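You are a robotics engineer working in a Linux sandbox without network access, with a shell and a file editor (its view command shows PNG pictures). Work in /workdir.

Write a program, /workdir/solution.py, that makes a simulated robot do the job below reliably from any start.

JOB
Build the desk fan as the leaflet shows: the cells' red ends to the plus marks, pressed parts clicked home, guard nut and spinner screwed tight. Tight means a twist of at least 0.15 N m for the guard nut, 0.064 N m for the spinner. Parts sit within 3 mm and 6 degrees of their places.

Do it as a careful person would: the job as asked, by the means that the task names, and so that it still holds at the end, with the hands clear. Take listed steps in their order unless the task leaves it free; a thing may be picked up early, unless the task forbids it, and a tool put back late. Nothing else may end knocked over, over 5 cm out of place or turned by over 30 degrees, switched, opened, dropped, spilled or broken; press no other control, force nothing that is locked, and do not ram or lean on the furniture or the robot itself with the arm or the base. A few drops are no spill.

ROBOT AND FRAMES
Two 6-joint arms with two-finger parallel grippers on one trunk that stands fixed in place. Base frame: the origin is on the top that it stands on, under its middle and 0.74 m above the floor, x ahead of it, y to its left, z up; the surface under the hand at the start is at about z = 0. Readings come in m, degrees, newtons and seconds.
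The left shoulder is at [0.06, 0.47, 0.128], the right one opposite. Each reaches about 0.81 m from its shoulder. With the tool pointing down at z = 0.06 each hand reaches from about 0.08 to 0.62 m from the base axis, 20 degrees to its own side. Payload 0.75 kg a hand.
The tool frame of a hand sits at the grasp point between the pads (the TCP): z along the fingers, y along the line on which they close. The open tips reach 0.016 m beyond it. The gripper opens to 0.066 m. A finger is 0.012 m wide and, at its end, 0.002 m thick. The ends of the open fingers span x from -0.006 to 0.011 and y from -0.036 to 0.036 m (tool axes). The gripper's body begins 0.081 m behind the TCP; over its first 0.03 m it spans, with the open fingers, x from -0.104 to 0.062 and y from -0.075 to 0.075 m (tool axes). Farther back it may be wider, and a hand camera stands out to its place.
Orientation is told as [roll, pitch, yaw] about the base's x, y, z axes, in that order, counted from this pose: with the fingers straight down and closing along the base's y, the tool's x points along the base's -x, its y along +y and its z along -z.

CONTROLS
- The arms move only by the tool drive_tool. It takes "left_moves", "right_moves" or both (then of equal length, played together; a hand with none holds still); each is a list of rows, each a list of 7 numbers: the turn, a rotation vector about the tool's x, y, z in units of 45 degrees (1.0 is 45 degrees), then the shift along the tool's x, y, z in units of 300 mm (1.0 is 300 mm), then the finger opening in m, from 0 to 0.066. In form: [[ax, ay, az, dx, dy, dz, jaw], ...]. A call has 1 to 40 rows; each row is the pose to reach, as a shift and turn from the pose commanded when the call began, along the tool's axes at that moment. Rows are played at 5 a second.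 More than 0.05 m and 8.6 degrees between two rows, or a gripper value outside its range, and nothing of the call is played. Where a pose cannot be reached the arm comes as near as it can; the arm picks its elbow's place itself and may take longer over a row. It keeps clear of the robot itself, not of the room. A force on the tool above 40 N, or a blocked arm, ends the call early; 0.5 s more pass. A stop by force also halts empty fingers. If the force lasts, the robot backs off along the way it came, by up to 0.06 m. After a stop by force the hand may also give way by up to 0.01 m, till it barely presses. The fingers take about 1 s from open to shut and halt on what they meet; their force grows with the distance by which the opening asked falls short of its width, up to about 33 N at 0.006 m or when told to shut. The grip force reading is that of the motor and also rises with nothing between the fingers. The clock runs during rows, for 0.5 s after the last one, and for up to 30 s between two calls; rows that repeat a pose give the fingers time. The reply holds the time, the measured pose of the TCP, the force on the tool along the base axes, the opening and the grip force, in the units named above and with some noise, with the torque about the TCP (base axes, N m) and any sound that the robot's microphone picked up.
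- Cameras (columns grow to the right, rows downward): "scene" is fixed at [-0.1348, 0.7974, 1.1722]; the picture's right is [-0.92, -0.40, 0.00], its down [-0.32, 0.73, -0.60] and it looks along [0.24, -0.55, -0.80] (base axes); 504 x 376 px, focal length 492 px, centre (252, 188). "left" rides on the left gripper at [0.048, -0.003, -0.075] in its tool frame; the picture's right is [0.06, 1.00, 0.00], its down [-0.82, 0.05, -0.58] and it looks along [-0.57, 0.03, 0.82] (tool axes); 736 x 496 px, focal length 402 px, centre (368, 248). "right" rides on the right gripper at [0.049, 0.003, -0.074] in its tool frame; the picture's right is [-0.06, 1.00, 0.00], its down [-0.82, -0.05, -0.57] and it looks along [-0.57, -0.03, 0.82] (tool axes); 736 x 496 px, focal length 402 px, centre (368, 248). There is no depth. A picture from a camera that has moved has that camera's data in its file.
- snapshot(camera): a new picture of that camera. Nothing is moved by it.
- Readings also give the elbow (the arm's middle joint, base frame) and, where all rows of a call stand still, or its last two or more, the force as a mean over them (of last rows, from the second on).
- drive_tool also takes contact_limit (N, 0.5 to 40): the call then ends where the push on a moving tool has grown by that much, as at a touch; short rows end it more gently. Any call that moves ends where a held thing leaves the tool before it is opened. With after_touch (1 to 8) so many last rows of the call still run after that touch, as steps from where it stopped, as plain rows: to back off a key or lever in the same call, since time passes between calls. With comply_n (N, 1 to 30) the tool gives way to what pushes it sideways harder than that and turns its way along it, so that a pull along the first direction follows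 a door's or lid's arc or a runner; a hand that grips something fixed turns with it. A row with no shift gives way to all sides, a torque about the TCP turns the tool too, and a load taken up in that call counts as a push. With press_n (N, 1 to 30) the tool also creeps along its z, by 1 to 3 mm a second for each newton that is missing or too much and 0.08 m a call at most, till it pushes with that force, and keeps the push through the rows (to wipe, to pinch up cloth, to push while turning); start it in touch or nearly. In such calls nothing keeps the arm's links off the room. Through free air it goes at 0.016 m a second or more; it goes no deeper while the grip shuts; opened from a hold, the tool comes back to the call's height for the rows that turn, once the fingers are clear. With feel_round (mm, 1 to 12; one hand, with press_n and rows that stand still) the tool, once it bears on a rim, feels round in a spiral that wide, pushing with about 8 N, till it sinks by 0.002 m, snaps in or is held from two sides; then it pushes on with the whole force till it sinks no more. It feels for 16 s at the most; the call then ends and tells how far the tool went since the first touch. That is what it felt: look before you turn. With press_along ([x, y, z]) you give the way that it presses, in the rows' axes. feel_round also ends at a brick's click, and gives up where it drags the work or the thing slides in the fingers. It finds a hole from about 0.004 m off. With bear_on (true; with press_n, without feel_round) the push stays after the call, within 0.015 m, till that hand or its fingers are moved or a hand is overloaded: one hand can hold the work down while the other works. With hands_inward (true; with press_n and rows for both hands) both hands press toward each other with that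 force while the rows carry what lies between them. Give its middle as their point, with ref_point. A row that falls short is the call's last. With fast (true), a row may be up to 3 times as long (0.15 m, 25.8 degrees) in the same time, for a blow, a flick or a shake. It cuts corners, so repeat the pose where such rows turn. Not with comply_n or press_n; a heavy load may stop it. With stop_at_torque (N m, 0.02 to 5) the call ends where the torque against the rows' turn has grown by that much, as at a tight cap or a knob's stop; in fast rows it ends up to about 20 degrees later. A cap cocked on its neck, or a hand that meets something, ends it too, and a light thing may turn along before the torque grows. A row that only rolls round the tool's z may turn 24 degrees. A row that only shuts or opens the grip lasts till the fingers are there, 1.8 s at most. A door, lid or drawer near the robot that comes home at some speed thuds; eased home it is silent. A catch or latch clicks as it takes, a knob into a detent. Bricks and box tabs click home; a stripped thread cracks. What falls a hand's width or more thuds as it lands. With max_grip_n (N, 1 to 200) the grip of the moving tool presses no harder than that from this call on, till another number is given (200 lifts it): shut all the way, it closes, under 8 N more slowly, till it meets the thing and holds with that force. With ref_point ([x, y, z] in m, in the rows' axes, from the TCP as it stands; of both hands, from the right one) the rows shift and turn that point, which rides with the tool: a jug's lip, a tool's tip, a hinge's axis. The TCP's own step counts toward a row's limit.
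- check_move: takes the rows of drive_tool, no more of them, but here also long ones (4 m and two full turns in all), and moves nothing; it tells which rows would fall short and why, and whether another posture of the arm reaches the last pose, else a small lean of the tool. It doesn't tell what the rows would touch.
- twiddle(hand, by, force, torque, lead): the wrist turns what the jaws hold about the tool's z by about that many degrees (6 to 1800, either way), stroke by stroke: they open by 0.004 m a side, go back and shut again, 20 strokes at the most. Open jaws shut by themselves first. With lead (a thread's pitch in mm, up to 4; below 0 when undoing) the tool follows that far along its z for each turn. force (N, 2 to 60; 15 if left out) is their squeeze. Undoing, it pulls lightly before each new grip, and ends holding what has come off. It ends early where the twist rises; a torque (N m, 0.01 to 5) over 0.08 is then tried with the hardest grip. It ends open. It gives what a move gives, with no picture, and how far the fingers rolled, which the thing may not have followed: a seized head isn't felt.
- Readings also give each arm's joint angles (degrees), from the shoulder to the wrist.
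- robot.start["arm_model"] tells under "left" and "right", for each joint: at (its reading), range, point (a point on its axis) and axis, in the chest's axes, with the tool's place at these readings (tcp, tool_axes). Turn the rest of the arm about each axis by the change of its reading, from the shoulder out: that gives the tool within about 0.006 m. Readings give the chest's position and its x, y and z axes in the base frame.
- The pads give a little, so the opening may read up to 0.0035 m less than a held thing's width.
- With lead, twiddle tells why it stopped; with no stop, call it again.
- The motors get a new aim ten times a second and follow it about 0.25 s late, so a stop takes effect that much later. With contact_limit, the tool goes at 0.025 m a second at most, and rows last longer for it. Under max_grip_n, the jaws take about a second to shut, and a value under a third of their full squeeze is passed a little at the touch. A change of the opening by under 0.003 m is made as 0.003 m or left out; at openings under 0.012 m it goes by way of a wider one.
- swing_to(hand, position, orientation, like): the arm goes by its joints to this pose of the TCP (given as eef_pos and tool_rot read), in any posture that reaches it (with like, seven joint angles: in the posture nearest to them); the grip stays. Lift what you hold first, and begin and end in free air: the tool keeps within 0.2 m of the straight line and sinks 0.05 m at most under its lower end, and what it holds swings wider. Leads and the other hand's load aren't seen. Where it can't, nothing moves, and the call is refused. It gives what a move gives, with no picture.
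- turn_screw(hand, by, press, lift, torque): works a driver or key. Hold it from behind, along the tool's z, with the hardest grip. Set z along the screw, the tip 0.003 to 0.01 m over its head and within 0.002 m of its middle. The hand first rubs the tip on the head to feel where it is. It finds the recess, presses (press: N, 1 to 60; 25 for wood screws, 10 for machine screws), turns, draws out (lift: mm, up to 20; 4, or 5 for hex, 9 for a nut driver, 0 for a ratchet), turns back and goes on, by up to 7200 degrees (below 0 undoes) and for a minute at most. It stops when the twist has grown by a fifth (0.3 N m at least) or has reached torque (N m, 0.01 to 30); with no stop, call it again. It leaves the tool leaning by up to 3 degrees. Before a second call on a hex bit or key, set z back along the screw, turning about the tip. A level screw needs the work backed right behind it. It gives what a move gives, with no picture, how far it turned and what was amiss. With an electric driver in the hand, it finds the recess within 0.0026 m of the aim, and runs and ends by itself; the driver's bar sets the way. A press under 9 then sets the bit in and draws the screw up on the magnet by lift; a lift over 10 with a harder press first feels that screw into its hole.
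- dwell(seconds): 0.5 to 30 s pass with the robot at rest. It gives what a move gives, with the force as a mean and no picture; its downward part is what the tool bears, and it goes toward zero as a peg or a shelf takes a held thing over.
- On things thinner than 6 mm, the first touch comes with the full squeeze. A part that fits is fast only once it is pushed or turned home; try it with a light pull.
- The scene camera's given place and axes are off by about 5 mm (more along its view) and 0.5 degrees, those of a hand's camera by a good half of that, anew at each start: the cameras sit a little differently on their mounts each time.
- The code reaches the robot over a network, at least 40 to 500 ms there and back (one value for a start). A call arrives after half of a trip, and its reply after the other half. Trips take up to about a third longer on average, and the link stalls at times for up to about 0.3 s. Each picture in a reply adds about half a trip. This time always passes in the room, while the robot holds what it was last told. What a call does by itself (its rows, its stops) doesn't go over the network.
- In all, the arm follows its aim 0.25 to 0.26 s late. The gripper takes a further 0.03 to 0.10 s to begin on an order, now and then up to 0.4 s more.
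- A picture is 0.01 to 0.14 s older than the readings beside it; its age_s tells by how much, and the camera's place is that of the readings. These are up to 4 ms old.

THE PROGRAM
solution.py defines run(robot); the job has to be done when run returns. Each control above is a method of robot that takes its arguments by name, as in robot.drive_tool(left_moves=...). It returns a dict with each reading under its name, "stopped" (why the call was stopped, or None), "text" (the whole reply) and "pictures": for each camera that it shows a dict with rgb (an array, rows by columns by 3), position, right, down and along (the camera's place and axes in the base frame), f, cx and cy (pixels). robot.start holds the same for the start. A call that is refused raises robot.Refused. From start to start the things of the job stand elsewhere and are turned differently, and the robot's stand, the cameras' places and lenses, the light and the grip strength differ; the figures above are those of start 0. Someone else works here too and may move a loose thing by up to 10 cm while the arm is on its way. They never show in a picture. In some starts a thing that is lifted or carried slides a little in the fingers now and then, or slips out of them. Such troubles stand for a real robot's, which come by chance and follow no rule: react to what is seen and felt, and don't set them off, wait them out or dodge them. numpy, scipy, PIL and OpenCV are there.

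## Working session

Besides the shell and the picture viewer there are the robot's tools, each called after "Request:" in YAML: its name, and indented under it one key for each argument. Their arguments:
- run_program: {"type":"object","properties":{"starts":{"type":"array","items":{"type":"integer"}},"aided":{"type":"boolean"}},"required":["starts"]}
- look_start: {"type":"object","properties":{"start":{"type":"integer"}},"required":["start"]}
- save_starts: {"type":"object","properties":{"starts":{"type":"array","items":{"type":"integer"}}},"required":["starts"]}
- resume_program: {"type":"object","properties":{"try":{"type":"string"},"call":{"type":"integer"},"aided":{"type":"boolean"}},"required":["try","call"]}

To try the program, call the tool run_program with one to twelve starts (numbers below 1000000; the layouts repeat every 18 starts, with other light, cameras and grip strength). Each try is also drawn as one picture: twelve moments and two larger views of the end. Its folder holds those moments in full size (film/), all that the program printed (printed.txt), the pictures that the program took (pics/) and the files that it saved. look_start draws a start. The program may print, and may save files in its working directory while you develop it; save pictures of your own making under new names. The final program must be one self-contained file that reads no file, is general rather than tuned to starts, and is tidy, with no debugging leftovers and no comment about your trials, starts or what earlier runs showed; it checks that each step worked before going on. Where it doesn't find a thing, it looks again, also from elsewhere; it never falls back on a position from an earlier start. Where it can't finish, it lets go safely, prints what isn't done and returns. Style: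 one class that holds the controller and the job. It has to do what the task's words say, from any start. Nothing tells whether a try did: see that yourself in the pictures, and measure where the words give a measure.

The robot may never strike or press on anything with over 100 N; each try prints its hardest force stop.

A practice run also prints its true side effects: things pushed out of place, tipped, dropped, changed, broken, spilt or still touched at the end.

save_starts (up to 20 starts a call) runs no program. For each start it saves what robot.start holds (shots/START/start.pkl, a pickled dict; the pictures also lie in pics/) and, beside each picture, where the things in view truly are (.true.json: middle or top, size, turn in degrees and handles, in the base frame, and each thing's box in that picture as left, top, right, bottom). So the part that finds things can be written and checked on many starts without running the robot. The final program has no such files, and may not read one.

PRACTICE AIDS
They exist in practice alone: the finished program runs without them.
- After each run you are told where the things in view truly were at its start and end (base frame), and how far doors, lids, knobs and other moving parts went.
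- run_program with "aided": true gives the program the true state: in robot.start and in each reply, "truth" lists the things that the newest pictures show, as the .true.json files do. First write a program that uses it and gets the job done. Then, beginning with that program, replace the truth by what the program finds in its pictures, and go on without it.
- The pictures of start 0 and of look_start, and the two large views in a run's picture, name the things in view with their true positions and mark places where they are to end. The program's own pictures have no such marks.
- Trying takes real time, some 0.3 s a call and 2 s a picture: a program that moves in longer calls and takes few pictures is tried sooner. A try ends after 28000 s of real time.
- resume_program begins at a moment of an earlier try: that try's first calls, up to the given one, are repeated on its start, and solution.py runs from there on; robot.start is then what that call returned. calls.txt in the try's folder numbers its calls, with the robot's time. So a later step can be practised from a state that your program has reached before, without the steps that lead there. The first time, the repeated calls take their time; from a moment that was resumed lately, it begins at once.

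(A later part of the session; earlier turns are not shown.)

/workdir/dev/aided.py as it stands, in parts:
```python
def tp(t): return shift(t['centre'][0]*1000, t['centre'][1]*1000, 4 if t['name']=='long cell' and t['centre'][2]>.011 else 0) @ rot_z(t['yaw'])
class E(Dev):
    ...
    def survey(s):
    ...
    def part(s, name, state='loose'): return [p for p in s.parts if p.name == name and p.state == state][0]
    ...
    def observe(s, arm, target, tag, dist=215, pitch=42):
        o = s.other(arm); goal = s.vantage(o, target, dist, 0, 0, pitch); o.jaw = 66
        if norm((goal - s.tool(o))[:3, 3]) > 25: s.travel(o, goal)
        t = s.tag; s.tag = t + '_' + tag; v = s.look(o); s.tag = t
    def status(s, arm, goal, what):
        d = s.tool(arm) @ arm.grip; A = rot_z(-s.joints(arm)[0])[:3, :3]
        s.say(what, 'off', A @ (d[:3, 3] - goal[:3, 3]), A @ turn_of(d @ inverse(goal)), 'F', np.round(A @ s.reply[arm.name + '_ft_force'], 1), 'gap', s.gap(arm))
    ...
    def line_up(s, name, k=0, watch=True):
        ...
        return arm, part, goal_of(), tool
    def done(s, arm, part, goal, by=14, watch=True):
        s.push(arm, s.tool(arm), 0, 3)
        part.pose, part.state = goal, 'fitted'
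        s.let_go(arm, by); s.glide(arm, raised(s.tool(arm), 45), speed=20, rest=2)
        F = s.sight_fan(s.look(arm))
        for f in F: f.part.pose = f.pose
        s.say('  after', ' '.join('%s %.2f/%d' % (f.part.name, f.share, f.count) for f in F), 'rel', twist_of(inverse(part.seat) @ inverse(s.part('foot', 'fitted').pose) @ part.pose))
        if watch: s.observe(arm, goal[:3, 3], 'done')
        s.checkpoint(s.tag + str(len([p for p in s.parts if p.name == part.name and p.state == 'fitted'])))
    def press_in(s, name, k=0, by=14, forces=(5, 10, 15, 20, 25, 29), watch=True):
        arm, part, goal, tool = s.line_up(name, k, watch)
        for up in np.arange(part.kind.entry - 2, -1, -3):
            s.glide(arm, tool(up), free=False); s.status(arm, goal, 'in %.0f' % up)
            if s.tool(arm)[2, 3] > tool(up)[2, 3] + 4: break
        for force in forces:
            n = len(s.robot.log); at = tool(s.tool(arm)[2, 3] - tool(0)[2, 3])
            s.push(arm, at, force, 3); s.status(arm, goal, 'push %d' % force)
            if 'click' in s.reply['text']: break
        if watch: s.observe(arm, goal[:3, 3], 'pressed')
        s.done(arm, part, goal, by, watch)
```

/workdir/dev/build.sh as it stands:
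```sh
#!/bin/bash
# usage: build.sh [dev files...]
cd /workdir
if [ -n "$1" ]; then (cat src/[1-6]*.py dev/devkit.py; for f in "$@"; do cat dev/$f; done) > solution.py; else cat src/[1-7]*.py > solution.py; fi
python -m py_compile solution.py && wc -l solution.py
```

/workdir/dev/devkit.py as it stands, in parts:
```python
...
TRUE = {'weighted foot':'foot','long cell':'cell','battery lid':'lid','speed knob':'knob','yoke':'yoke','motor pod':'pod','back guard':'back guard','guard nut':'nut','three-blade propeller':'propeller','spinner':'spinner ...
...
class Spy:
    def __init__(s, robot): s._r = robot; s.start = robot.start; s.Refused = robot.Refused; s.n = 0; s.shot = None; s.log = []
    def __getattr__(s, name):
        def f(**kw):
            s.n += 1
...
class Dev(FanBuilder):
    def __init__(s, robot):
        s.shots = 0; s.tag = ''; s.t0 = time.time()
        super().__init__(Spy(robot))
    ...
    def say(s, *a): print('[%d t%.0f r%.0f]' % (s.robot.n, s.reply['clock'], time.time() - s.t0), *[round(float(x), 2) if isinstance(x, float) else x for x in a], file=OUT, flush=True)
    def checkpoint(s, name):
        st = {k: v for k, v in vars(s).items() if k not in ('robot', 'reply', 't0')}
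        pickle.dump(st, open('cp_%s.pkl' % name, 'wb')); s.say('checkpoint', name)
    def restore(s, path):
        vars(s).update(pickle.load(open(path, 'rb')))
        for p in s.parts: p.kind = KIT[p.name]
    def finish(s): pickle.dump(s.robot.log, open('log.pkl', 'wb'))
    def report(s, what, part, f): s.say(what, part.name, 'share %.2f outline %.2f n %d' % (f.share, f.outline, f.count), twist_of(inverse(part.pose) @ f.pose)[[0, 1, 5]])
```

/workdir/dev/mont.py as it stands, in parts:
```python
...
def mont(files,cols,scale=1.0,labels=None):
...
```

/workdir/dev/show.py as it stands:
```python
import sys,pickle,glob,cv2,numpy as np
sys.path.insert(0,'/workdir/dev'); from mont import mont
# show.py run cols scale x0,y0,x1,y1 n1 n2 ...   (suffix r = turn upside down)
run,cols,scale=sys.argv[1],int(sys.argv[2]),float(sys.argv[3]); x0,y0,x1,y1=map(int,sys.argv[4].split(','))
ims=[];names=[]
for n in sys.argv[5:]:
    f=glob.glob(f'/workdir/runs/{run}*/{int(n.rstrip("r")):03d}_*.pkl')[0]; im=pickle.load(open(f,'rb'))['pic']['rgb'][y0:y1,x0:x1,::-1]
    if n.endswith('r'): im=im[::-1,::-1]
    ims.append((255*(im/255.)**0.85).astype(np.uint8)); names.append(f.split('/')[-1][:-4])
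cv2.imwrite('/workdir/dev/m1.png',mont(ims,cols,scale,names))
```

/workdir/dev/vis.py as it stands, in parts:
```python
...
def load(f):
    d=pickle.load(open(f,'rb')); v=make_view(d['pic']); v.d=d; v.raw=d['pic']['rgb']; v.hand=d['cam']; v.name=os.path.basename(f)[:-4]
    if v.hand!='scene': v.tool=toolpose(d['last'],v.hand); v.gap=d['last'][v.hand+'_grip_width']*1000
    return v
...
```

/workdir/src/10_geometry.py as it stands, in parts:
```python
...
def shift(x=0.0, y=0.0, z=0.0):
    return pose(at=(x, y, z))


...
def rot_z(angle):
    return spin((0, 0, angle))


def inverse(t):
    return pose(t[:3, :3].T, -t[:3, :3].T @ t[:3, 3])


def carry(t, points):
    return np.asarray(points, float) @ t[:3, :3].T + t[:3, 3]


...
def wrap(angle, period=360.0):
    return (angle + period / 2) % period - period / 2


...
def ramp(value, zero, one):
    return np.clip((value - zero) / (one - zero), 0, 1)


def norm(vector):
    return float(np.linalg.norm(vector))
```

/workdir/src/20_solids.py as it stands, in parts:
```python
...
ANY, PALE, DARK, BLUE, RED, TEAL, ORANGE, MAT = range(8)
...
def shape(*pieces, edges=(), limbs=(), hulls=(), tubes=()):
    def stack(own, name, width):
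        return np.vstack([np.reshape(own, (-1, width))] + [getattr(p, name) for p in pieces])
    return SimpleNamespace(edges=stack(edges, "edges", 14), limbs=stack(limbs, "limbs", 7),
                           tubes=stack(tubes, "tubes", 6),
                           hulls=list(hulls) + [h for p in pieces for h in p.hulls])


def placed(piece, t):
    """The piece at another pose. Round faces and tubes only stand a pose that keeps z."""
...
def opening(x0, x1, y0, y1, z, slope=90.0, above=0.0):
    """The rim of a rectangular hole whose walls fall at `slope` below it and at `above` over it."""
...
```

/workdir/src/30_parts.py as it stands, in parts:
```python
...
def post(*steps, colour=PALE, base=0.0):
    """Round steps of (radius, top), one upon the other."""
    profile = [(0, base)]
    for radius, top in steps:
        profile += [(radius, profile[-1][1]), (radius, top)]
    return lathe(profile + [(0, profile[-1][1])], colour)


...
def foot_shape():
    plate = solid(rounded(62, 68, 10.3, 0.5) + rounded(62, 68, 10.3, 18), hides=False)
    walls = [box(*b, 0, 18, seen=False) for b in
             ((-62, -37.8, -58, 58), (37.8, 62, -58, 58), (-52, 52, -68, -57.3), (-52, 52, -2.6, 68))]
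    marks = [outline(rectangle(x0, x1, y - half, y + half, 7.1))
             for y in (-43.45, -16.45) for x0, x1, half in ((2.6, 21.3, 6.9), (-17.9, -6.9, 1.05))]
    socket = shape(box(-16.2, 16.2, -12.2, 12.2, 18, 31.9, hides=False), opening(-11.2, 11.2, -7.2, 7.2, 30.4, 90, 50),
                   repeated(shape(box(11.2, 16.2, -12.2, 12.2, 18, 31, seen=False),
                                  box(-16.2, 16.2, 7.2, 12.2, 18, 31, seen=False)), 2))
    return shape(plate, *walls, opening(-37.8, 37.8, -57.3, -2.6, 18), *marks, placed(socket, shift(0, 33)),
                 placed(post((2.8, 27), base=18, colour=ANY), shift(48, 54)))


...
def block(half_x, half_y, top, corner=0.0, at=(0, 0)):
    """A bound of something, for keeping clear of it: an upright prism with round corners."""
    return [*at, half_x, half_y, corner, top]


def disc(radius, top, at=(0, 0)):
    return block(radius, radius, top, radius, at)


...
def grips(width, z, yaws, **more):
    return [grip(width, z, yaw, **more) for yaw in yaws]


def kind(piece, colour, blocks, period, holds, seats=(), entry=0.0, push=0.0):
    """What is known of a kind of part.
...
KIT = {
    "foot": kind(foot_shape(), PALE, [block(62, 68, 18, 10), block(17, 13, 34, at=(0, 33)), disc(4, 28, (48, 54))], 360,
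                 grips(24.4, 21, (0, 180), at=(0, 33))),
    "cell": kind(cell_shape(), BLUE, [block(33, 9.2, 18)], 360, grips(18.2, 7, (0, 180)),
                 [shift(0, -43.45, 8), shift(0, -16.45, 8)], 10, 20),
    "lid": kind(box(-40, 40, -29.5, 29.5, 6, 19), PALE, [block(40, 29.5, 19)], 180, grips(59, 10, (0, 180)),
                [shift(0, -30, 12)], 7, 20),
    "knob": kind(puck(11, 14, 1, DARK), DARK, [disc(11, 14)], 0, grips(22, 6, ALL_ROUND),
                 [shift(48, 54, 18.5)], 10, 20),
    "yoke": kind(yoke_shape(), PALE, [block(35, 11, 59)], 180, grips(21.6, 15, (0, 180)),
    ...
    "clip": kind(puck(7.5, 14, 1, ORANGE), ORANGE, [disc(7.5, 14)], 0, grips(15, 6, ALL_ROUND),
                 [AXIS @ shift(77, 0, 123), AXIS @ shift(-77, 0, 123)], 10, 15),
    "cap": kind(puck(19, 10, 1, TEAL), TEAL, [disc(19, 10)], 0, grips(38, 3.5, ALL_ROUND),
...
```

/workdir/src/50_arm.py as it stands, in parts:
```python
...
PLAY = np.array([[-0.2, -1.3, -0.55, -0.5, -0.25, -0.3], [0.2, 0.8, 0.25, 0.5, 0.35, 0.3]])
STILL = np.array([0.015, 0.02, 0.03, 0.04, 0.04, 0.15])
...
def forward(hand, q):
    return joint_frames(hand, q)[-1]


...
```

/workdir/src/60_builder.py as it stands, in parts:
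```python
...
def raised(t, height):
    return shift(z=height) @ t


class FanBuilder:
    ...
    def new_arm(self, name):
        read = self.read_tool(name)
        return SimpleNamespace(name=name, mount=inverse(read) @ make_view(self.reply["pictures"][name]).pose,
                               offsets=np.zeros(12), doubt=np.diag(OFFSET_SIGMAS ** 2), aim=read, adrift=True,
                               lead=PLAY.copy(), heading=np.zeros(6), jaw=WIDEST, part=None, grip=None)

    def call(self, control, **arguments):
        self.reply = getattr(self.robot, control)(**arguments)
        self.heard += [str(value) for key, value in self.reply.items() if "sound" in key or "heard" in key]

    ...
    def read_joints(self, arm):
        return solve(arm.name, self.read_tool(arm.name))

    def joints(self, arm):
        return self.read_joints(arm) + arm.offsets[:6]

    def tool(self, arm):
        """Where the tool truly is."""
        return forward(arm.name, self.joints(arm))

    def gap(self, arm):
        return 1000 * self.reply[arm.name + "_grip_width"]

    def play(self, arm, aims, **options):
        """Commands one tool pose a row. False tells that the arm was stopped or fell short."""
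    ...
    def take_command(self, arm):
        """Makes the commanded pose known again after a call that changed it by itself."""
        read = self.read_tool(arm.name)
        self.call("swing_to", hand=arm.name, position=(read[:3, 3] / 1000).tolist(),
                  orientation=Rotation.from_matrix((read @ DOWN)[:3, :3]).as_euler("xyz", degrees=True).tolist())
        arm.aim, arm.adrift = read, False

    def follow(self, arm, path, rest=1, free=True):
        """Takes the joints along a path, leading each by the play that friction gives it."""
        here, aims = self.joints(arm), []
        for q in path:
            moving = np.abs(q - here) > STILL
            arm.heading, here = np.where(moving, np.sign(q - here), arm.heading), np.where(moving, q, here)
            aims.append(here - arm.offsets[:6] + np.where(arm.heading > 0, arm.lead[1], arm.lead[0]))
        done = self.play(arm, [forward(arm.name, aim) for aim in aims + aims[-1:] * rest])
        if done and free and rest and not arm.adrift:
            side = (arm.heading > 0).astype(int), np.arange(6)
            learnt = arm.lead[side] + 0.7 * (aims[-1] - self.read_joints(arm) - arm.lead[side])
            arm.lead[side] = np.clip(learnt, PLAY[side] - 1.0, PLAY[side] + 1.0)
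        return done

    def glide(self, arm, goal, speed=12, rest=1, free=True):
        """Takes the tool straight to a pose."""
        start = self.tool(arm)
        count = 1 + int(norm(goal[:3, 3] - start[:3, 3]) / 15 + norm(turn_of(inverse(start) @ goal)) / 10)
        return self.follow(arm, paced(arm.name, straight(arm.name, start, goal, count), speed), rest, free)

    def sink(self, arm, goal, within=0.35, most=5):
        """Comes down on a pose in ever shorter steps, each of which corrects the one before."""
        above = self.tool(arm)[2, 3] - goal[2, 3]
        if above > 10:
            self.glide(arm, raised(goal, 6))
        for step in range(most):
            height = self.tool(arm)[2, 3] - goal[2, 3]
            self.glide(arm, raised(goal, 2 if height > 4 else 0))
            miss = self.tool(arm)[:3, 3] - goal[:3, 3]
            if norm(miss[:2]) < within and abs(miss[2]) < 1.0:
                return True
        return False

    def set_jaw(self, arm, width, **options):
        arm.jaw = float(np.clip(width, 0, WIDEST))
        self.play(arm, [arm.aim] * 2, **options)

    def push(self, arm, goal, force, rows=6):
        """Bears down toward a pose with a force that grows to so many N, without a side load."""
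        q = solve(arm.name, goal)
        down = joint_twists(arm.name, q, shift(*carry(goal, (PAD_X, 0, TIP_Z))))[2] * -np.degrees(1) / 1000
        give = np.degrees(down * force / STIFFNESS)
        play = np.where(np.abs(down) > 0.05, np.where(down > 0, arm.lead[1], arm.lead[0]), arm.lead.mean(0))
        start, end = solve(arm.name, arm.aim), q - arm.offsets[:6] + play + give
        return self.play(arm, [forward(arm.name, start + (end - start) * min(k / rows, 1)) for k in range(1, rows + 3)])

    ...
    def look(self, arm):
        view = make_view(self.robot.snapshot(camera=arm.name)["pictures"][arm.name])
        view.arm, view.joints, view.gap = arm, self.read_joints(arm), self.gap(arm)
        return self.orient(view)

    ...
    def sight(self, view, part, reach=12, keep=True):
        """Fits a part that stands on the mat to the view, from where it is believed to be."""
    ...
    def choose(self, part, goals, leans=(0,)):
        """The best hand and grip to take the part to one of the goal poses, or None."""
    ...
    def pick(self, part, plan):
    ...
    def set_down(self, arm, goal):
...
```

```bash
cd /workdir; python - <<'E'
import re
p='src/30_parts.py'; s=open(p).read()
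s=s.replace('''    return shape(plate, *walls, opening(-37.8, 37.8, -57.3, -2.6, 18), *marks, placed(socket, shift(0, 33)),
                 placed(post((2.8, 27), base=18, colour=ANY), shift(48, 54)))''','''    return placed(shape(plate, *walls, opening(-37.8, 37.8, -57.3, -2.6, 18), *marks, placed(socket, shift(0, 33)),
                 placed(post((2.8, 27), base=18, colour=ANY), shift(48, 54))), shift(z=2.1))''')
s=s.replace('[block(62, 68, 18, 10), block(17, 13, 34, at=(0, 33)), disc(4, 28, (48, 54))]','[block(62, 68, 20, 10), block(17, 13, 34, at=(0, 33)), disc(4, 30, (48, 54))]').replace('grips(24.4, 21,','grips(24.4, 23,')
s=s.replace('[shift(0, -43.45, 8), shift(0, -16.45, 8)]','[shift(0, -43.45, 9), shift(0, -16.45, 9)]').replace('[shift(0, -30, 12)]','[shift(0, -30, 14)]').replace('[shift(48, 54, 18.5)]','[shift(48, 54, 21)]')
for a in (18,45,87,90,103,123,119): s=s.replace('AXIS @ shift(z=%d)'%a,'AXIS @ shift(z=%d)'%(a+2))
s=s.replace('77, 0, 123','77, 0, 125').replace('z=154.5','z=156.5')
open(p,'w').write(s)
p='src/50_arm.py'; s=open(p).read()
s=re.sub(r'PLAY = np.array.*\n','PLAY = np.array([0.14, 1.05, 0.39, 0.13, 0.25, 0.2])\nSAG = np.array([0, -1.0, -0.3, 0, 0, 0])\n',s)
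open(p,'w').write(s)
p='src/60_builder.py'; s=open(p).read()
s=s.replace('lead=PLAY.copy()','sag=SAG.copy()')
a=s.index('    def follow('); b=s.index('    def glide(')
s=s[:a]+'''    def follow(self, arm, path, rest=1, free=True):
        """Takes the joints along a path, leading each by the sag and the play that it has."""
        start = here = self.joints(arm)
        aims = []
        for q in path:
            moving = np.abs(q - here) > STILL
            arm.heading, here = np.where(moving, np.sign(q - here), arm.heading), np.where(moving, q, here)
            aims.append(here - arm.offsets[:6] + arm.sag + arm.heading * PLAY)
        done = self.play(arm, [forward(arm.name, aim) for aim in aims + aims[-1:] * rest])
        if done and free and rest and not arm.adrift:
            trust = ramp(np.abs(here - start).max(), -20, 15)
            arm.sag = np.clip(arm.sag + trust * (here - self.joints(arm)), SAG - 2, SAG + 2)
        return done

'''+s[b:]
a=s.index('    def sink('); b=s.index('    def set_jaw(')
s=s[:a]+'''    def sink(self, arm, goal, within=0.5, deep=1.2):
        """Comes down on a pose in ever shorter steps, each of which corrects the one before."""
        for _ in range(7):
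            miss = self.tool(arm)[:3, 3] - goal[:3, 3]
            if norm(miss[:2]) < within and abs(miss[2]) < deep:
                return True
            height = 6 if miss[2] > 10 or miss[2] < -deep else 2 if miss[2] > 4 else min(miss[2] - 0.2, 0.3)
            self.glide(arm, raised(goal, height), rest=2)
        return False

'''+s[b:]
s=s.replace("play = np.where(np.abs(down) > 0.05, np.where(down > 0, arm.lead[1], arm.lead[0]), arm.lead.mean(0))","play = arm.sag + PLAY * np.where(np.abs(down) > 0.05, np.sign(down), 0)")
open(p,'w').write(s)
p='dev/aided.py'; s=open(p).read()
s=s.replace("if 'click' in s.reply['text']: break","if len(s.heard) > n0: break").replace("        for up in np.arange(part.kind.entry - 2","        n0 = len(s.heard)\n        for up in np.arange(part.kind.entry - 2")
s=s.replace("        if watch: s.observe(arm, goal[:3, 3], 'done')\n","        if watch: s.observe(arm, goal[:3, 3], 'done')\n        s.truths()\n")
s=s.replace("    def done(s,","""    def truths(s):
        T = s.robot.shot.get('truth') or []; f = [t for t in T if t['name'] == 'weighted foot']
        if f:
            F = inverse(tp(f[0])); s.say('  truth foot', f[0]['centre'], f[0]['yaw'], [(TRUE[t['name']], carry(F, 1000 * np.array(t['centre'])).round(1).tolist(), round(wrap(t['yaw'] - f[0]['yaw']), 1)) for t in T if t['name'] in TRUE and t is not f[0] and norm(carry(F, 1000 * np.array(t['centre']))[:2]) < 100])
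    def done(s,""")
open(p,'w').write(s)
E
cat > dev/e2.py <<'E'
def run(robot):
    s = E(robot)
    try:
        s.survey(); s.checkpoint('survey')
        foot = s.part('foot'); s.tag = 'foot'
        site = shift(215, 45) @ rot_z(180)
        plan = s.choose(foot, [site], (0, 15, -15))
        s.pick(foot, plan); s.set_down(plan.arm, site)
        f = s.sight(s.look(plan.arm), foot, 30); s.report('set', foot, f)
        foot.pose, foot.state, foot.seat = f.pose, 'fitted', np.eye(4); s.checkpoint('foot')
        s.press_in('yoke'); s.press_in('pod'); s.press_in('back guard', forces=(3, 6))
    finally: s.finish()
E
python -c "
import json;print(json.load(open('/workdir/shots/2/pics/'+sorted(__import__('os').listdir('/workdir/shots/2/pics'))[2]))[:2])" ; dev/build.sh aided.py e2.py
```

```text
1296 solution.pyTraceback (most recent call last):
  File "<string>", line 2, in <module>
    import json;print(json.load(open('/workdir/shots/2/pics/'+sorted(__import__('os').listdir('/workdir/shots/2/pics'))[2]))[:2])
                      ~~~~~~~~~~~~~~~~~~~~~~~~~~~~~~~~~~~~~~~~~~~~~~~~~~~~~~~~~~~~~~~~~~~~~~~~~~~~~~~~~~~~~~~~~~~~~~~~~~~~~~^^^^
KeyError: slice(None, 2, None)
```

Request:
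run_program:
  starts: [2]
  aided: true

```text
start 2: the program ran to its end; ended at 316 s after 198 calls; force stops 0; side effects: none; picture: runs/009_start2/film.png
truly, at the start (base frame, m): weighted foot middle [0.243, 0.025, 0.017], turned 66.0 degrees; back guard middle [0.415, 0.205, 0.022], turned -90.0 degrees; three-blade propeller middle [0.542, 0.433, 0.01], turned 103.0 degrees; front guard middle [0.398, -0.169, 0.021], turned -87.0 degrees; long cell middle [0.21, 0.385, 0.009], turned 10.0 degrees; long cell middle [0.341, 0.364, 0.009], turned 178.0 degrees; battery lid middle [0.125, 0.17, 0.009], turned 4.0 degrees; speed knob middle [0.445, 0.352, 0.007], turned -139.0 degrees; yoke middle [0.426, 0.071, 0.029], turned 157.0 degrees; motor pod middle [0.338, -0.326, 0.044], turned 0.0 degrees; guard nut middle [0.392, -0.402, 0.006], turned 171.0 degrees; spinner middle [0.529, -0.3, 0.008], turned 127.0 degrees; centre cap middle [0.523, -0.403, 0.005], turned 89.0 degrees; long cell rest middle [0.275, 0.155, 0.004], turned -90.0 degrees; desk fan leaflet middle [0.589, 0.02, 0.133], turned -90.0 degrees; yoke rest middle [0.275, -0.115, 0.006], turned -90.0 degrees
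truly, at the end (base frame, m): weighted foot middle [0.216, 0.045, 0.017], turned -180.0 degrees; back guard middle [0.216, 0.012, 0.114], turned -180.0 degrees; three-blade propeller middle [0.542, 0.433, 0.01], turned 103.0 degrees; front guard middle [0.398, -0.169, 0.021], turned -87.0 degrees; long cell middle [0.341, 0.364, 0.009], turned 178.0 degrees; battery lid middle [0.125, 0.17, 0.009], turned 4.0 degrees; speed knob middle [0.445, 0.352, 0.007], turned -139.0 degrees; yoke middle [0.217, 0.012, 0.05], turned -180.0 degrees; motor pod middle [0.217, 0.012, 0.092], turned 0.0 degrees; guard nut middle [0.392, -0.402, 0.006], turned 171.0 degrees; spinner middle [0.529, -0.3, 0.008], turned 127.0 degrees; centre cap middle [0.523, -0.403, 0.005], turned 89.0 degrees; long cell rest middle [0.275, 0.155, 0.004], turned -90.0 degrees; yoke rest middle [0.275, -0.115, 0.006], turned -90.0 degrees; desk fan leaflet middle [0.589, 0.02, 0.133], turned -90.0 degrees
```

```bash
cd /workdir; cut -c1-210 runs/009_start2/dev.txt | tail -75; ls runs/009_start2/*.pkl | xargs -n1 basename | tr '\n' ' '
```

```text
[44 t97 r77] front guard [-0.17 -1.74  0.17  0.05 -0.04 -0.08]
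[44 t97 r77] checkpoint survey
[46 t109 r83] pick far foot share 1.00 outline 1.00 n 500 [ 0.01  0.18 -0.01]
[48 t111 r85] pick near foot share 0.96 outline 0.94 n 500 [-0.07 -0.28  0.02]
[57 t122 r91] gap 24.1 32.8 miss [ 0.42  0.5   0.85 -0.22 -0.1   0.33] moved [ 0.1  -0.27  0.7   0.   -0.    0.01]
[59 t124 r93] held 0.91 397 [-0.16 -0.13 -0.05  0.12 -0.06  0.05] gap 24.1 [0.5, 1.9, -15.0]
[69 t139 r105] set foot share 0.98 outline 0.96 n 500 [ 0.3  -0.25  0.01]
[69 t139 r105] checkpoint foot
[69 t139 r105] --- yoke left 41.6
[72 t150 r110] pick far yoke share 0.94 outline 0.95 n 308 [ 1.03  0.72 -0.64]
[74 t152 r112] pick near yoke share 0.88 outline 0.88 n 353 [ 0.4   0.21 -0.03]
[79 t158 r116] gap 20.6 33.3 miss [ 0.02 -0.31 -0.76 -0.1   0.02  0.26] moved [ 0.12  0.28  0.91 -0.    0.1  -0.1 ]
[81 t160 r118] held 0.76 331 [-0.35 -0.05 -2.71  0.01 -0.09  0.11] gap 20.6 [1.3, -1.2, -7.4]
[83 t164 r122]   held 0.80 331 [-0.49  0.04  2.6  -0.01  0.21 -0.12]
[83 t164 r122]   fan foot 1.00/350 [-0.46  0.46  0.    0.    0.    0.09]
[90 t173 r132]   held 0.76 331 [ 0.01  0.05 -0.01  0.05 -0.   -0.06]
[90 t173 r132]   fan foot 1.00/350 [-0.02 -0.32  0.    0.    0.   -0.03]
[93 t177 r135] lined up off [ 0.43  0.12 17.54] [-0.07  0.04  0.05] F [18.3 -0.  -1. ] gap 20.6
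[94 t178 r135] in 14 off [ 0.39  0.07 15.56] [ 0.16 -0.18  0.04] F [0.6 0.4 4.3] gap 20.6
[95 t179 r136] in 11 off [ 0.26 -0.4  11.46] [ 0.02 -0.23  0.02] F [ 3.1 -0.1  4.3] gap 20.6
[96 t180 r137] in 8 off [ 0.17 -0.23  8.97] [ 0.07 -0.36  0.01] F [ 2.2 -0.1  4.4] gap 20.6
[97 t181 r138] in 5 off [ 0.25 -0.42  6.57] [ 0.02 -0.23 -0.1 ] F [-12.5   0.3   2.1] gap 20.6
[98 t182 r139] in 2 off [ 0.34 -0.17  3.37] [-0.07 -0.41 -0.11] F [ 6.5 -0.2 10. ] gap 20.6
[99 t184 r140] push 5 off [-0.16 -0.08  3.27] [ 0.01 -0.23 -0.11] F [-0.1  0.7  9.2] gap 20.6
[100 t185 r142] push 10 off [-0.16 -0.08  3.27] [ 0.01 -0.23 -0.11] F [-5.4 -1.2 10.2] gap 20.6
[101 t187 r144] push 15 off [-0.23 -0.01  3.07] [ 0.1  -0.26 -0.12] F [ 1.3 -0.3 17.8] gap 20.6
[102 t189 r145] push 20 off [-0.21 -0.02  2.98] [ 0.28 -0.34 -0.12] F [ 7.2 -0.  24.2] gap 20.6
   #103 drive_tool {'heard': 'snap'}
[103 t190 r146] push 25 off [ 0.02 -0.26  1.68] [ 0.19 -0.31 -0.02] F [18.  -0.9 28.7] gap 20.6
[108 t195 r151]   after foot 0.94/350 yoke 0.88/346 rel [-0.03  0.07  1.97  0.05  0.19  0.08]
[109 t195 r152]   truth foot [0.216, 0.045, 0.017] -180.0 [('yoke', [-1.0, 33.0, 50.0], 0.0)]
[109 t195 r152] checkpoint yoke1
[109 t195 r152] --- pod right 66.0
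[112 t204 r158] pick far pod share 0.74 outline 0.89 n 500 [-2.96  0.31 -0.9 ]
[114 t206 r160] pick near pod share 0.79 outline 0.81 n 500 [ 0.35 -0.16  0.09]
[123 t218 r171] gap 50.8 33.1 miss [0.52 0.05 0.67 0.18 0.16 0.08] moved [-0.21  0.52 -0.02 -0.1   0.1   0.09]
[125 t220 r174] held 0.78 500 [ 0.3   0.05 -2.45  0.25 -0.48  0.02] gap 50.8 [0.8, 0.1, -11.3]
[127 t225 r180]   held 0.76 500 [ 0.04 -0.08  2.45 -0.25 -0.45 -0.05]
[127 t225 r180]   fan foot 1.00/350 yoke 0.91/22 [-0.26  0.13  0.    0.    0.   -0.03]
[137 t237 r192]   held 0.74 500 [-0.01 -0.02  0.06 -0.04 -0.02  0.  ]
[137 t237 r192]   fan foot 1.00/348 yoke 1.00/25 [-0.33 -0.24  0.    0.    0.   -0.07]
[142 t244 r198] lined up off [-0.26  0.44 17.22] [0.14 0.08 0.03] F [3.4 0.3 4.1] gap 50.8
[143 t245 r199] in 13 off [-0.47 -0.32 12.65] [-0.12 -0.1  -0.01] F [7.8 0.  5.3] gap 50.8
[144 t246 r200] in 10 off [ 0.3   0.1  11.57] [ 0.03 -0.27 -0.02] F [5.2 1.1 5.3] gap 50.8
[145 t247 r200] in 7 off [ 0.06 -0.1   9.27] [ 0.03 -0.26 -0.14] F [4.8 0.8 5. ] gap 50.8
[146 t248 r201] in 4 off [0.2  0.34 6.47] [ 0.06 -0.36 -0.06] F [5.  0.3 5.1] gap 50.8
[147 t249 r202] in 1 off [ 0.15 -0.29  3.65] [-0.1  -0.2  -0.07] F [ 3.6 -0.5  6.5] gap 50.8
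[148 t250 r203] push 5 off [ 0.05 -0.32  3.55] [-0.1  -0.2  -0.07] F [3.3 0.6 8.4] gap 50.8
[149 t252 r205] push 10 off [ 0.01 -0.31  3.43] [-0.17 -0.33  0.02] F [-3.4  0.   9.1] gap 50.8
[150 t253 r206] push 15 off [ 0.01 -0.31  3.33] [-0.17 -0.33  0.02] F [19.5  0.6 22.3] gap 50.8
   #151 drive_tool {'heard': 'snap'}
[151 t255 r208] push 20 off [ 0.01 -0.69  2.29] [-0.36 -0.38  0.01] F [ 8.3 -0.1 21. ] gap 50.8
[156 t260 r214]   after foot 1.00/350 yoke 0.80/49 pod 0.73/350 rel [ 0.03  0.14  2.12 -0.04 -0.14 -0.02]
[157 t260 r215]   truth foot [0.216, 0.045, 0.017] -180.0 [('yoke', [-1.0, 33.0, 50.0], 0.0), ('pod', [-1.0, 33.0, 92.0], -180.0)]
[157 t260 r215] checkpoint pod1
[157 t260 r215] --- back guard left 23.2
[160 t268 r220] pick far back guard share 0.92 outline 0.92 n 500 [ 0.04 -0.1  -0.14]
[162 t270 r222] pick near back guard share 0.94 outline 0.93 n 500 [ 0.05 -0.12  0.04]
[171 t281 r229] gap 2.1 32.6 miss [-0.78  0.88  0.33  0.03 -0.06  0.09] moved [-0.1  0.4 -0.1 -0.  -0.  -0.1]
[173 t283 r231] held 0.9 336 [-0.27  0.01  0.36  0.04 -0.12  0.85] gap 2.1 [1.5, -2.1, -8.2]
[175 t289 r238]   held 0.87 337 [ 1.3   0.02 -0.52 -0.05 -0.18 -0.77]
[175 t289 r238]   fan foot 0.93/288 yoke 0.69/203 pod 0.68/350 [-0.37  0.22  0.    0.    0.   -0.13]
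[181 t297 r248]   held 0.84 336 [-0.    0.01 -0.05  0.03  0.02 -0.06]
[181 t297 r248]   fan foot 0.93/305 yoke 0.72/187 pod 0.73/350 [ 0.26 -0.05  0.    0.    0.    0.34]
[185 t302 r254] lined up off [-0.05 -0.35 16.15] [ 0.04  0.05 -0.36] F [-12.5  -1.5  -2. ] gap 2.1
[186 t303 r256] in 13 off [-0.17  0.69 13.4 ] [ 0.22 -0.04 -0.17] F [ 1.3 -1.   4.7] gap 2.1
[187 t304 r257] in 10 off [-0.19  0.49 10.14] [-0.06  0.08  0.02] F [ 1.  -0.8  6.1] gap 2.1
[188 t305 r258] in 7 off [-0.76  0.54  6.96] [ 0.07  0.13 -0.  ] F [0.2 0.6 4.5] gap 2.1
[189 t306 r260] in 4 off [-0.38 -0.34  4.2 ] [ 0.11 -0.   -0.02] F [1.7 1.4 5.3] gap 2.1
[190 t307 r262] in 1 off [-0.54 -0.25  2.06] [-0.21  0.02  0.28] F [ 2.1 -0.7  7.9] gap 2.1
[191 t309 r265] push 3 off [-1.22  0.13  0.35] [-0.17  0.11  0.37] F [ 5.7  0.3 11.3] gap 2.1
[192 t311 r268] push 6 off [-1.45  0.05  0.03] [-0.16  0.13 -0.13] F [ 1.1  0.3 11. ] gap 2.4
[197 t316 r274]   after foot 0.93/349 back guard 0.87/350 yoke 0.70/210 pod 0.77/319 rel [ 0.66 -0.1   2.14  0.15  0.    0.22]
[198 t316 r275]   truth foot [0.216, 0.045, 0.017] -180.0 [('back guard', [0.0, 33.0, 114.0], 0.0), ('yoke', [-1.0, 33.0, 50.0], 0.0), ('pod', [-1.0, 33.0, 92.0], -180.0)]
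[198 t316 r275] checkpoint backguard1
001_l_survey.pkl 002_l_survey.pkl 003_l_survey.pkl 004_l_survey.pkl 005_l_survey.pkl 006_l_survey.pkl 007_l_foot.pkl 008_l_foot.pkl 009_l_foot.pkl 010_r_survey.pkl 011_r_survey.pkl 012_r_survey.pkl 013_r_survey.pkl 014_r_survey.pkl 015_r_survey.pkl 016_r_foot.pkl 017_r_foot.pkl 018_r_foot.pkl 019_r_foot.pkl 020_r_foot.pkl 021_r_foot.pkl 022_r_foot.pkl 023_r_foot.pkl 024_l_yoke.pkl 025_l_yoke.pkl 026_l_yoke.pkl 027_l_yoke.pkl 028_r_yoke_high.pkl 029_l_yoke.pkl 030_r_yoke_pressed.pkl 031_l_yoke.pkl 032_r_yoke_done.pkl 033_r_pod.pkl 034_r_pod.pkl 035_r_pod.pkl 036_r_pod.pkl 037_l_pod_high.pkl 038_r_pod.pkl 039_l_pod_pressed.pkl 040_r_pod.pkl 041_l_pod_done.pkl 042_l_backguard.pkl 043_l_backguard.pkl 044_l_backguard.pkl 045_l_backguard.pkl 046_r_backguard_high.pkl 047_l_backguard.pkl 048_r_backguard_pressed.pkl 049_l_backguard.pkl 050_r_backguard_done.pkl cp_backguard1.pkl cp_foot.pkl cp_pod1.pkl cp_survey.pkl cp_yoke1.pkl log.pkl 
```

```bash
cd /workdir; python dev/show.py 009 2 0.9 0,0,736,496 37r 47 46r 50r
```

```text
(no output)
```

View /workdir/dev/m1.png

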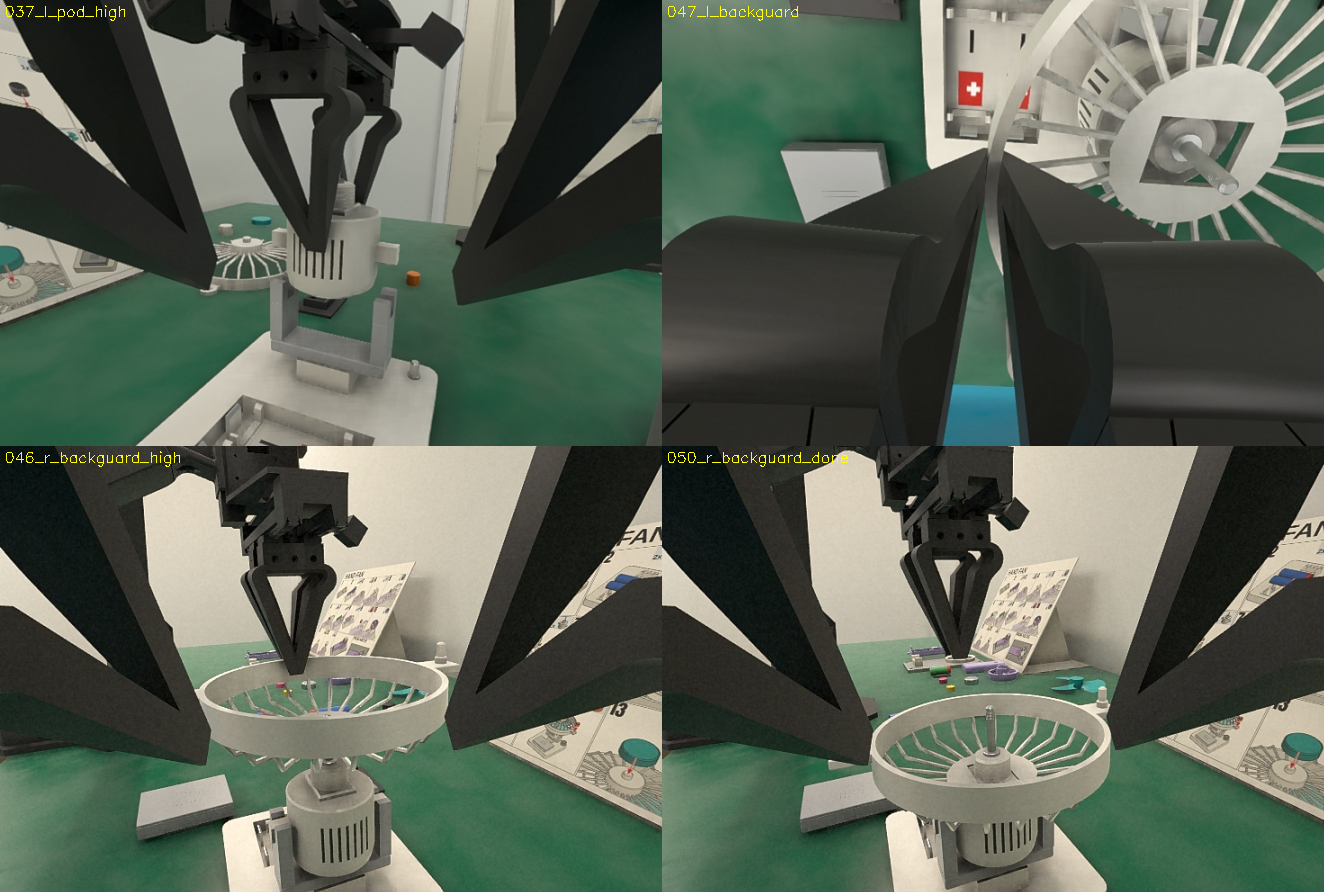

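```bash
cd /workdir; ls runs/003_start4 runs/002_start0 | head -80 | tr '\n' ' '; python - <<'E'
import pickle,cv2,numpy as np,sys
sys.path.insert(0,'dev'); from mont import mont
ims=[]
for f,b in (('037_l_pod_high',(320,255,390,325)),('050_r_backguard_done',(335,130,405,215)),('041_l_pod_done',(320,130,420,270))):
    im=pickle.load(open(f'runs/009_start2/{f}.pkl','rb'))['pic']['rgb'][b[1]:b[3],b[0]:b[2],::-1][::-1,::-1]
    ims.append(cv2.resize(im,None,fx=480/im.shape[0],fy=480/im.shape[0],interpolation=cv2.INTER_CUBIC))
cv2.imwrite('dev/m1.png',np.hstack(ims))
E
```

```text
runs/002_start0: calls.txt film film.png leaf0.pkl leaf0.png leaf1.pkl leaf1.png leaf2.pkl leaf2.png leaf3.pkl leaf3.png leaf4.pkl leaf4.png leaf5.pkl leaf5.png leaf6.pkl leaf6.png leaf7.pkl leaf7.png leaf8.pkl leaf8.png pics printed.txt sc.pkl sc.png solution.py  runs/003_start4: back_guard_0.pkl back_guard_0.png back_guard_1.pkl back_guard_1.png back_guard_10.pkl back_guard_10.png back_guard_2.pkl back_guard_2.png back_guard_3.pkl back_guard_3.png back_guard_4.pkl back_guard_4.png back_guard_5.pkl back_guard_5.png back_guard_6.pkl back_guard_6.png back_guard_7.pkl back_guard_7.png back_guard_8.pkl back_guard_8.png back_guard_9.pkl back_guard_9.png battery_lid_0.pkl battery_lid_0.png battery_lid_1.pkl battery_lid_1.png battery_lid_2.pkl battery_lid_2.png battery_lid_3.pkl battery_lid_3.png battery_lid_4.pkl battery_lid_4.png battery_lid_5.pkl battery_lid_5.png battery_lid_6.pkl battery_lid_6.png battery_lid_7.pkl battery_lid_7.png battery_lid_8.pkl battery_lid_8.png calls.txt centre_cap_0.pkl centre_cap_0.png centre_cap_1.pkl centre_cap_1.png centre_cap_2.pkl centre_cap_2.png centre_cap_3.pkl centre_cap_3.png film film.png 
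```

View /workdir/dev/m1.png

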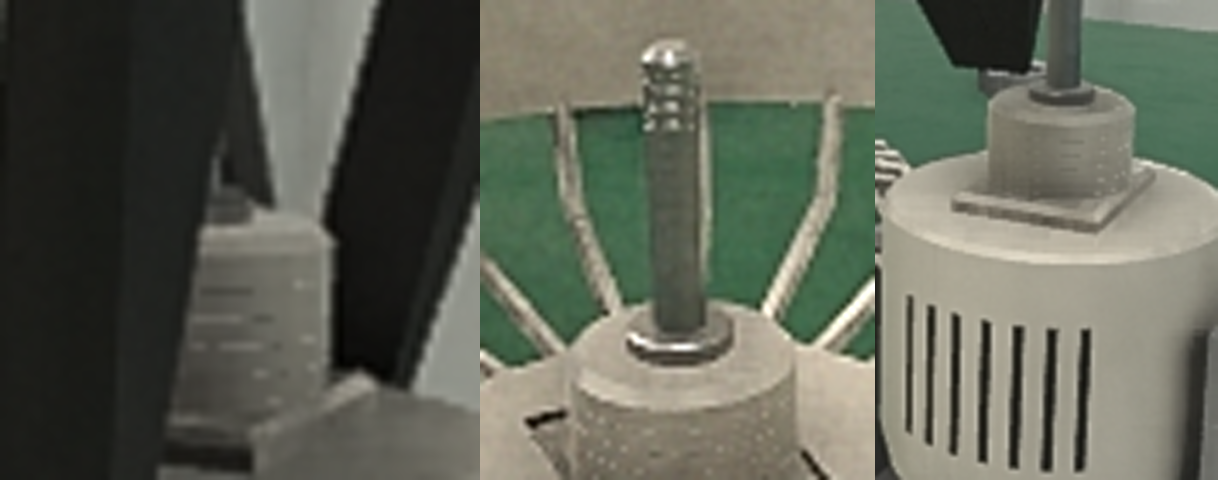

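```bash
cd /workdir; python - <<'E'
import cv2,numpy as np,sys
sys.path.insert(0,'dev'); from mont import mont
ims=[cv2.imread(f'runs/002_start0/leaf{k}.png') for k in range(9)]
cv2.imwrite('dev/m1.png',mont(ims,3,0.6,[str(k) for k in range(9)]))
E
```

```text
(no output)
```

View /workdir/dev/m1.png

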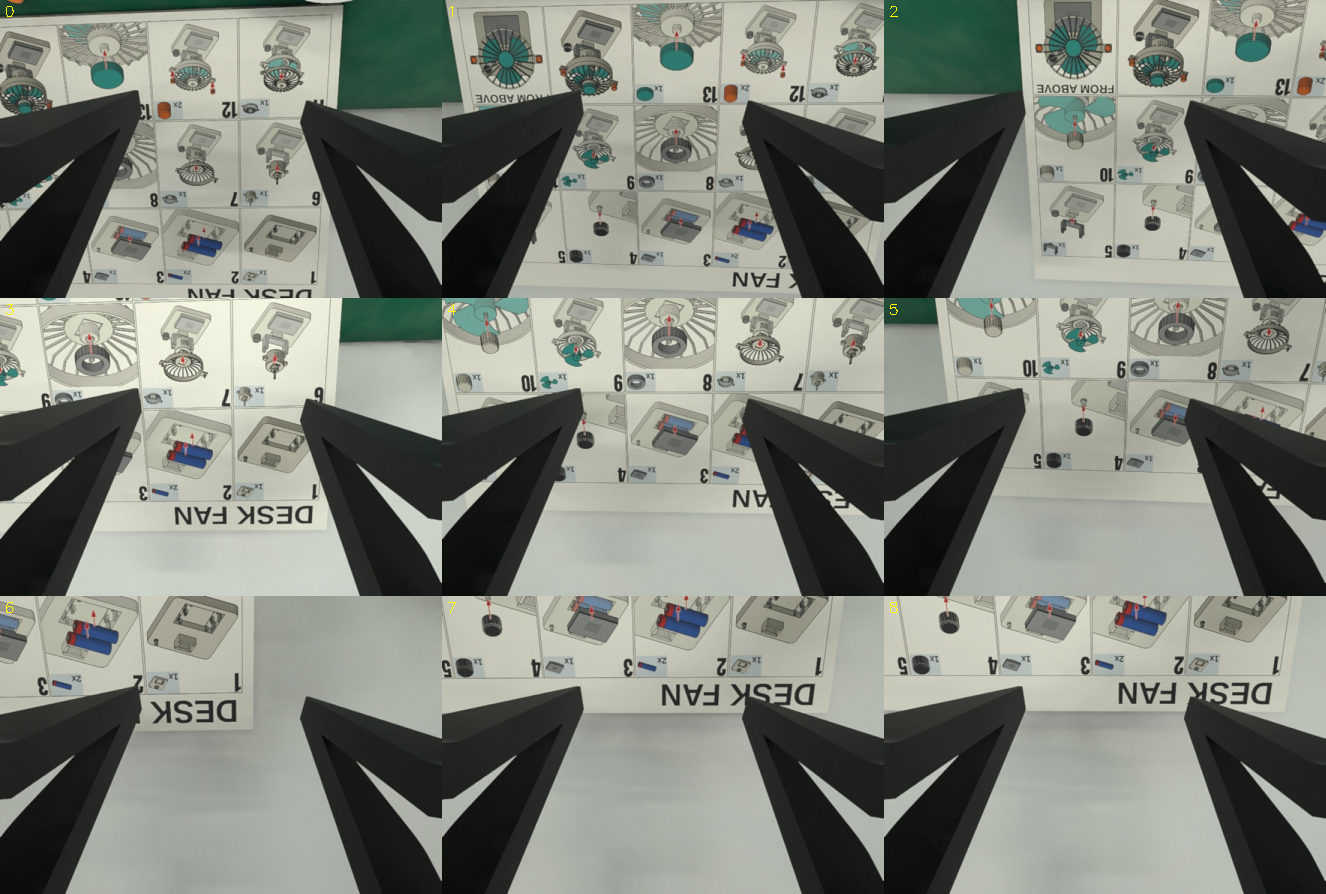

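```bash
cd /workdir
python - <<'E'
p='src/30_parts.py'; s=open(p).read()
for a,b in ((20,21),(47,48),(89,91.6),(92,94.6),(105,106),(125,126),(121,123.6),(156.5,159)): s=s.replace('AXIS @ shift(z=%s)'%a,'AXIS @ shift(z=%s)'%b)
s=s.replace('77, 0, 125','77, 0, 127.6')
open(p,'w').write(s)
E
grep -n "AXIS @" src/30_parts.py | cut -c1-120
cat >> dev/aided.py <<'E'
    def screw_on(s, name, lead, torque, watch=True, by=360, calls=6):
        arm, part, goal, tool = s.line_up(name, 0, watch)
        for up in np.arange(part.kind.entry - 1, -1, -2):
            s.glide(arm, tool(up), free=False); s.status(arm, goal, 'in %.0f' % up)
            if s.tool(arm)[2, 3] > tool(up)[2, 3] + 3: break
        s.push(arm, tool(s.tool(arm)[2, 3] - tool(0)[2, 3]), 3, 3); s.status(arm, goal, 'push')
        s.checkpoint(s.tag + '_on')
        if watch: s.observe(arm, goal[:3, 3], 'on', 190, 30)
        for k in range(calls):
            s.call('twiddle', hand=arm.name, by=by, lead=lead, torque=torque); s.status(arm, goal, 'twiddle'); s.say(s.reply['text'][-600:].replace('\n', ' | ')[:0], s.read_joints(arm))
            if watch: s.observe(arm, goal[:3, 3], 'tw', 190, 30); s.truths()
            if s.reply['stopped']: break
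        arm.jaw = s.gap(arm); s.take_command(arm)
        s.done(arm, part, goal, 6, watch)
E
cat > dev/e3.py <<'E'
def run(robot):
    s = E(robot)
    try:
        s.restore('/workdir/runs/009_start2/cp_backguard1.pkl')
        s.screw_on('nut', 2, 0.22, calls=5)
    finally: s.finish()
E
dev/build.sh aided.py e3.py
```

```text
125:                 [AXIS @ shift(z=21)], 16, 20),
127:                [AXIS @ shift(z=48)], 15, 20),
130:                       [AXIS @ shift(z=91.6)], 15, 0),
132:                [AXIS @ shift(z=94.6)], 12, 0),
134:                      [AXIS @ shift(z=106)], 31, 0),
136:                    [AXIS @ shift(z=126)], 11, 0),
138:                        grips(37.8, 30, ALL_ROUND), [AXIS @ shift(z=123.6)], 14, 0),
140:                 [AXIS @ shift(77, 0, 127.6), AXIS @ shift(-77, 0, 127.6)], 10, 15),
142:                [AXIS @ shift(z=159)], 7, 15),
1304 solution.py
```

Request:
resume_program:
  try: "009_start2"
  call: 198
  aided: true

```text
start 2: the program crashed; ended at 316 s after 0 calls; force stops 0; side effects: none; picture: runs/010_start2/film.png
truly, at the start (base frame, m): weighted foot middle [0.243, 0.025, 0.017], turned 66.0 degrees; back guard middle [0.415, 0.205, 0.022], turned -90.0 degrees; three-blade propeller middle [0.542, 0.433, 0.01], turned 103.0 degrees; front guard middle [0.398, -0.169, 0.021], turned -87.0 degrees; long cell middle [0.21, 0.385, 0.009], turned 10.0 degrees; long cell middle [0.341, 0.364, 0.009], turned 178.0 degrees; battery lid middle [0.125, 0.17, 0.009], turned 4.0 degrees; speed knob middle [0.445, 0.352, 0.007], turned -139.0 degrees; yoke middle [0.426, 0.071, 0.029], turned 157.0 degrees; motor pod middle [0.338, -0.326, 0.044], turned 0.0 degrees; guard nut middle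 [0.392, -0.402, 0.006], turned 171.0 degrees; spinner middle [0.529, -0.3, 0.008], turned 127.0 degrees; centre cap middle [0.523, -0.403, 0.005], turned 89.0 degrees; long cell rest middle [0.275, 0.155, 0.004], turned -90.0 degrees; desk fan leaflet middle [0.589, 0.02, 0.133], turned -90.0 degrees; yoke rest middle [0.275, -0.115, 0.006], turned -90.0 degrees
truly, at the end (base frame, m): weighted foot middle [0.216, 0.045, 0.017], turned -180.0 degrees; back guard middle [0.216, 0.012, 0.114], turned -180.0 degrees; three-blade propeller middle [0.542, 0.433, 0.01], turned 103.0 degrees; front guard middle [0.398, -0.169, 0.021], turned -87.0 degrees; long cell middle [0.341, 0.364, 0.009], turned 178.0 degrees; battery lid middle [0.125, 0.17, 0.009], turned 4.0 degrees; speed knob middle [0.445, 0.352, 0.007], turned -139.0 degrees; yoke middle [0.217, 0.012, 0.05], turned -180.0 degrees; motor pod middle [0.217, 0.012, 0.092], turned 0.0 degrees; guard nut middle [0.392, -0.402, 0.006], turned 171.0 degrees; spinner middle [0.529, -0.3, 0.008], turned 127.0 degrees; centre cap middle [0.523, -0.403, 0.005], turned 89.0 degrees; long cell rest middle [0.275, 0.155, 0.004], turned -90.0 degrees; yoke rest middle [0.275, -0.115, 0.006], turned -90.0 degrees; desk fan leaflet middle [0.589, 0.02, 0.133], turned -90.0 degrees
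Traceback (most recent call last):
  File "solution.py", line 1300, in run
    s = E(robot)
  File "solution.py", line 1164, in __init__
    super().__init__(Spy(robot))
    ~~~~~~~~~~~~~~~~^^^^^^^^^^^^
  File "solution.py", line 827, in __init__
    self.arms = [self.new_arm(name) for name in SHOULDERS]
                 ~~~~~~~~~~~~^^^^^^
  File "solution.py", line 835, in new_arm
    return SimpleNamespace(name=name, mount=inverse(read) @ make_view(self.reply["pictures"][name]).pose,
                                                                      ~~~~~~~~~~~~~~~~~~~~~~^^^^^^
KeyError: 'left'
```

```bash
cd /workdir; python - <<'E'
p='dev/devkit.py'; s=open(p).read()
s=s.replace("""    def __init__(s, robot):
        s.shots = 0; s.tag = ''; s.t0 = time.time()
        super().__init__(Spy(robot))""","""    def __init__(s, robot, resume=None):
        s.shots = 0; s.tag = ''; s.t0 = time.time()
        if resume: s.robot = Spy(robot); s.restore('/workdir/runs/%s.pkl' % resume); s.call('dwell', seconds=0.5)
        else: super().__init__(Spy(robot))""")
open(p,'w').write(s)
E
cat > dev/e3.py <<'E'
def run(robot):
    s = E(robot, '009_start2/cp_backguard1')
    try:
        s.screw_on('nut', 2, 0.22, calls=5)
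    finally: s.finish()
E
dev/build.sh aided.py e3.py
```

```text
1304 solution.py
```

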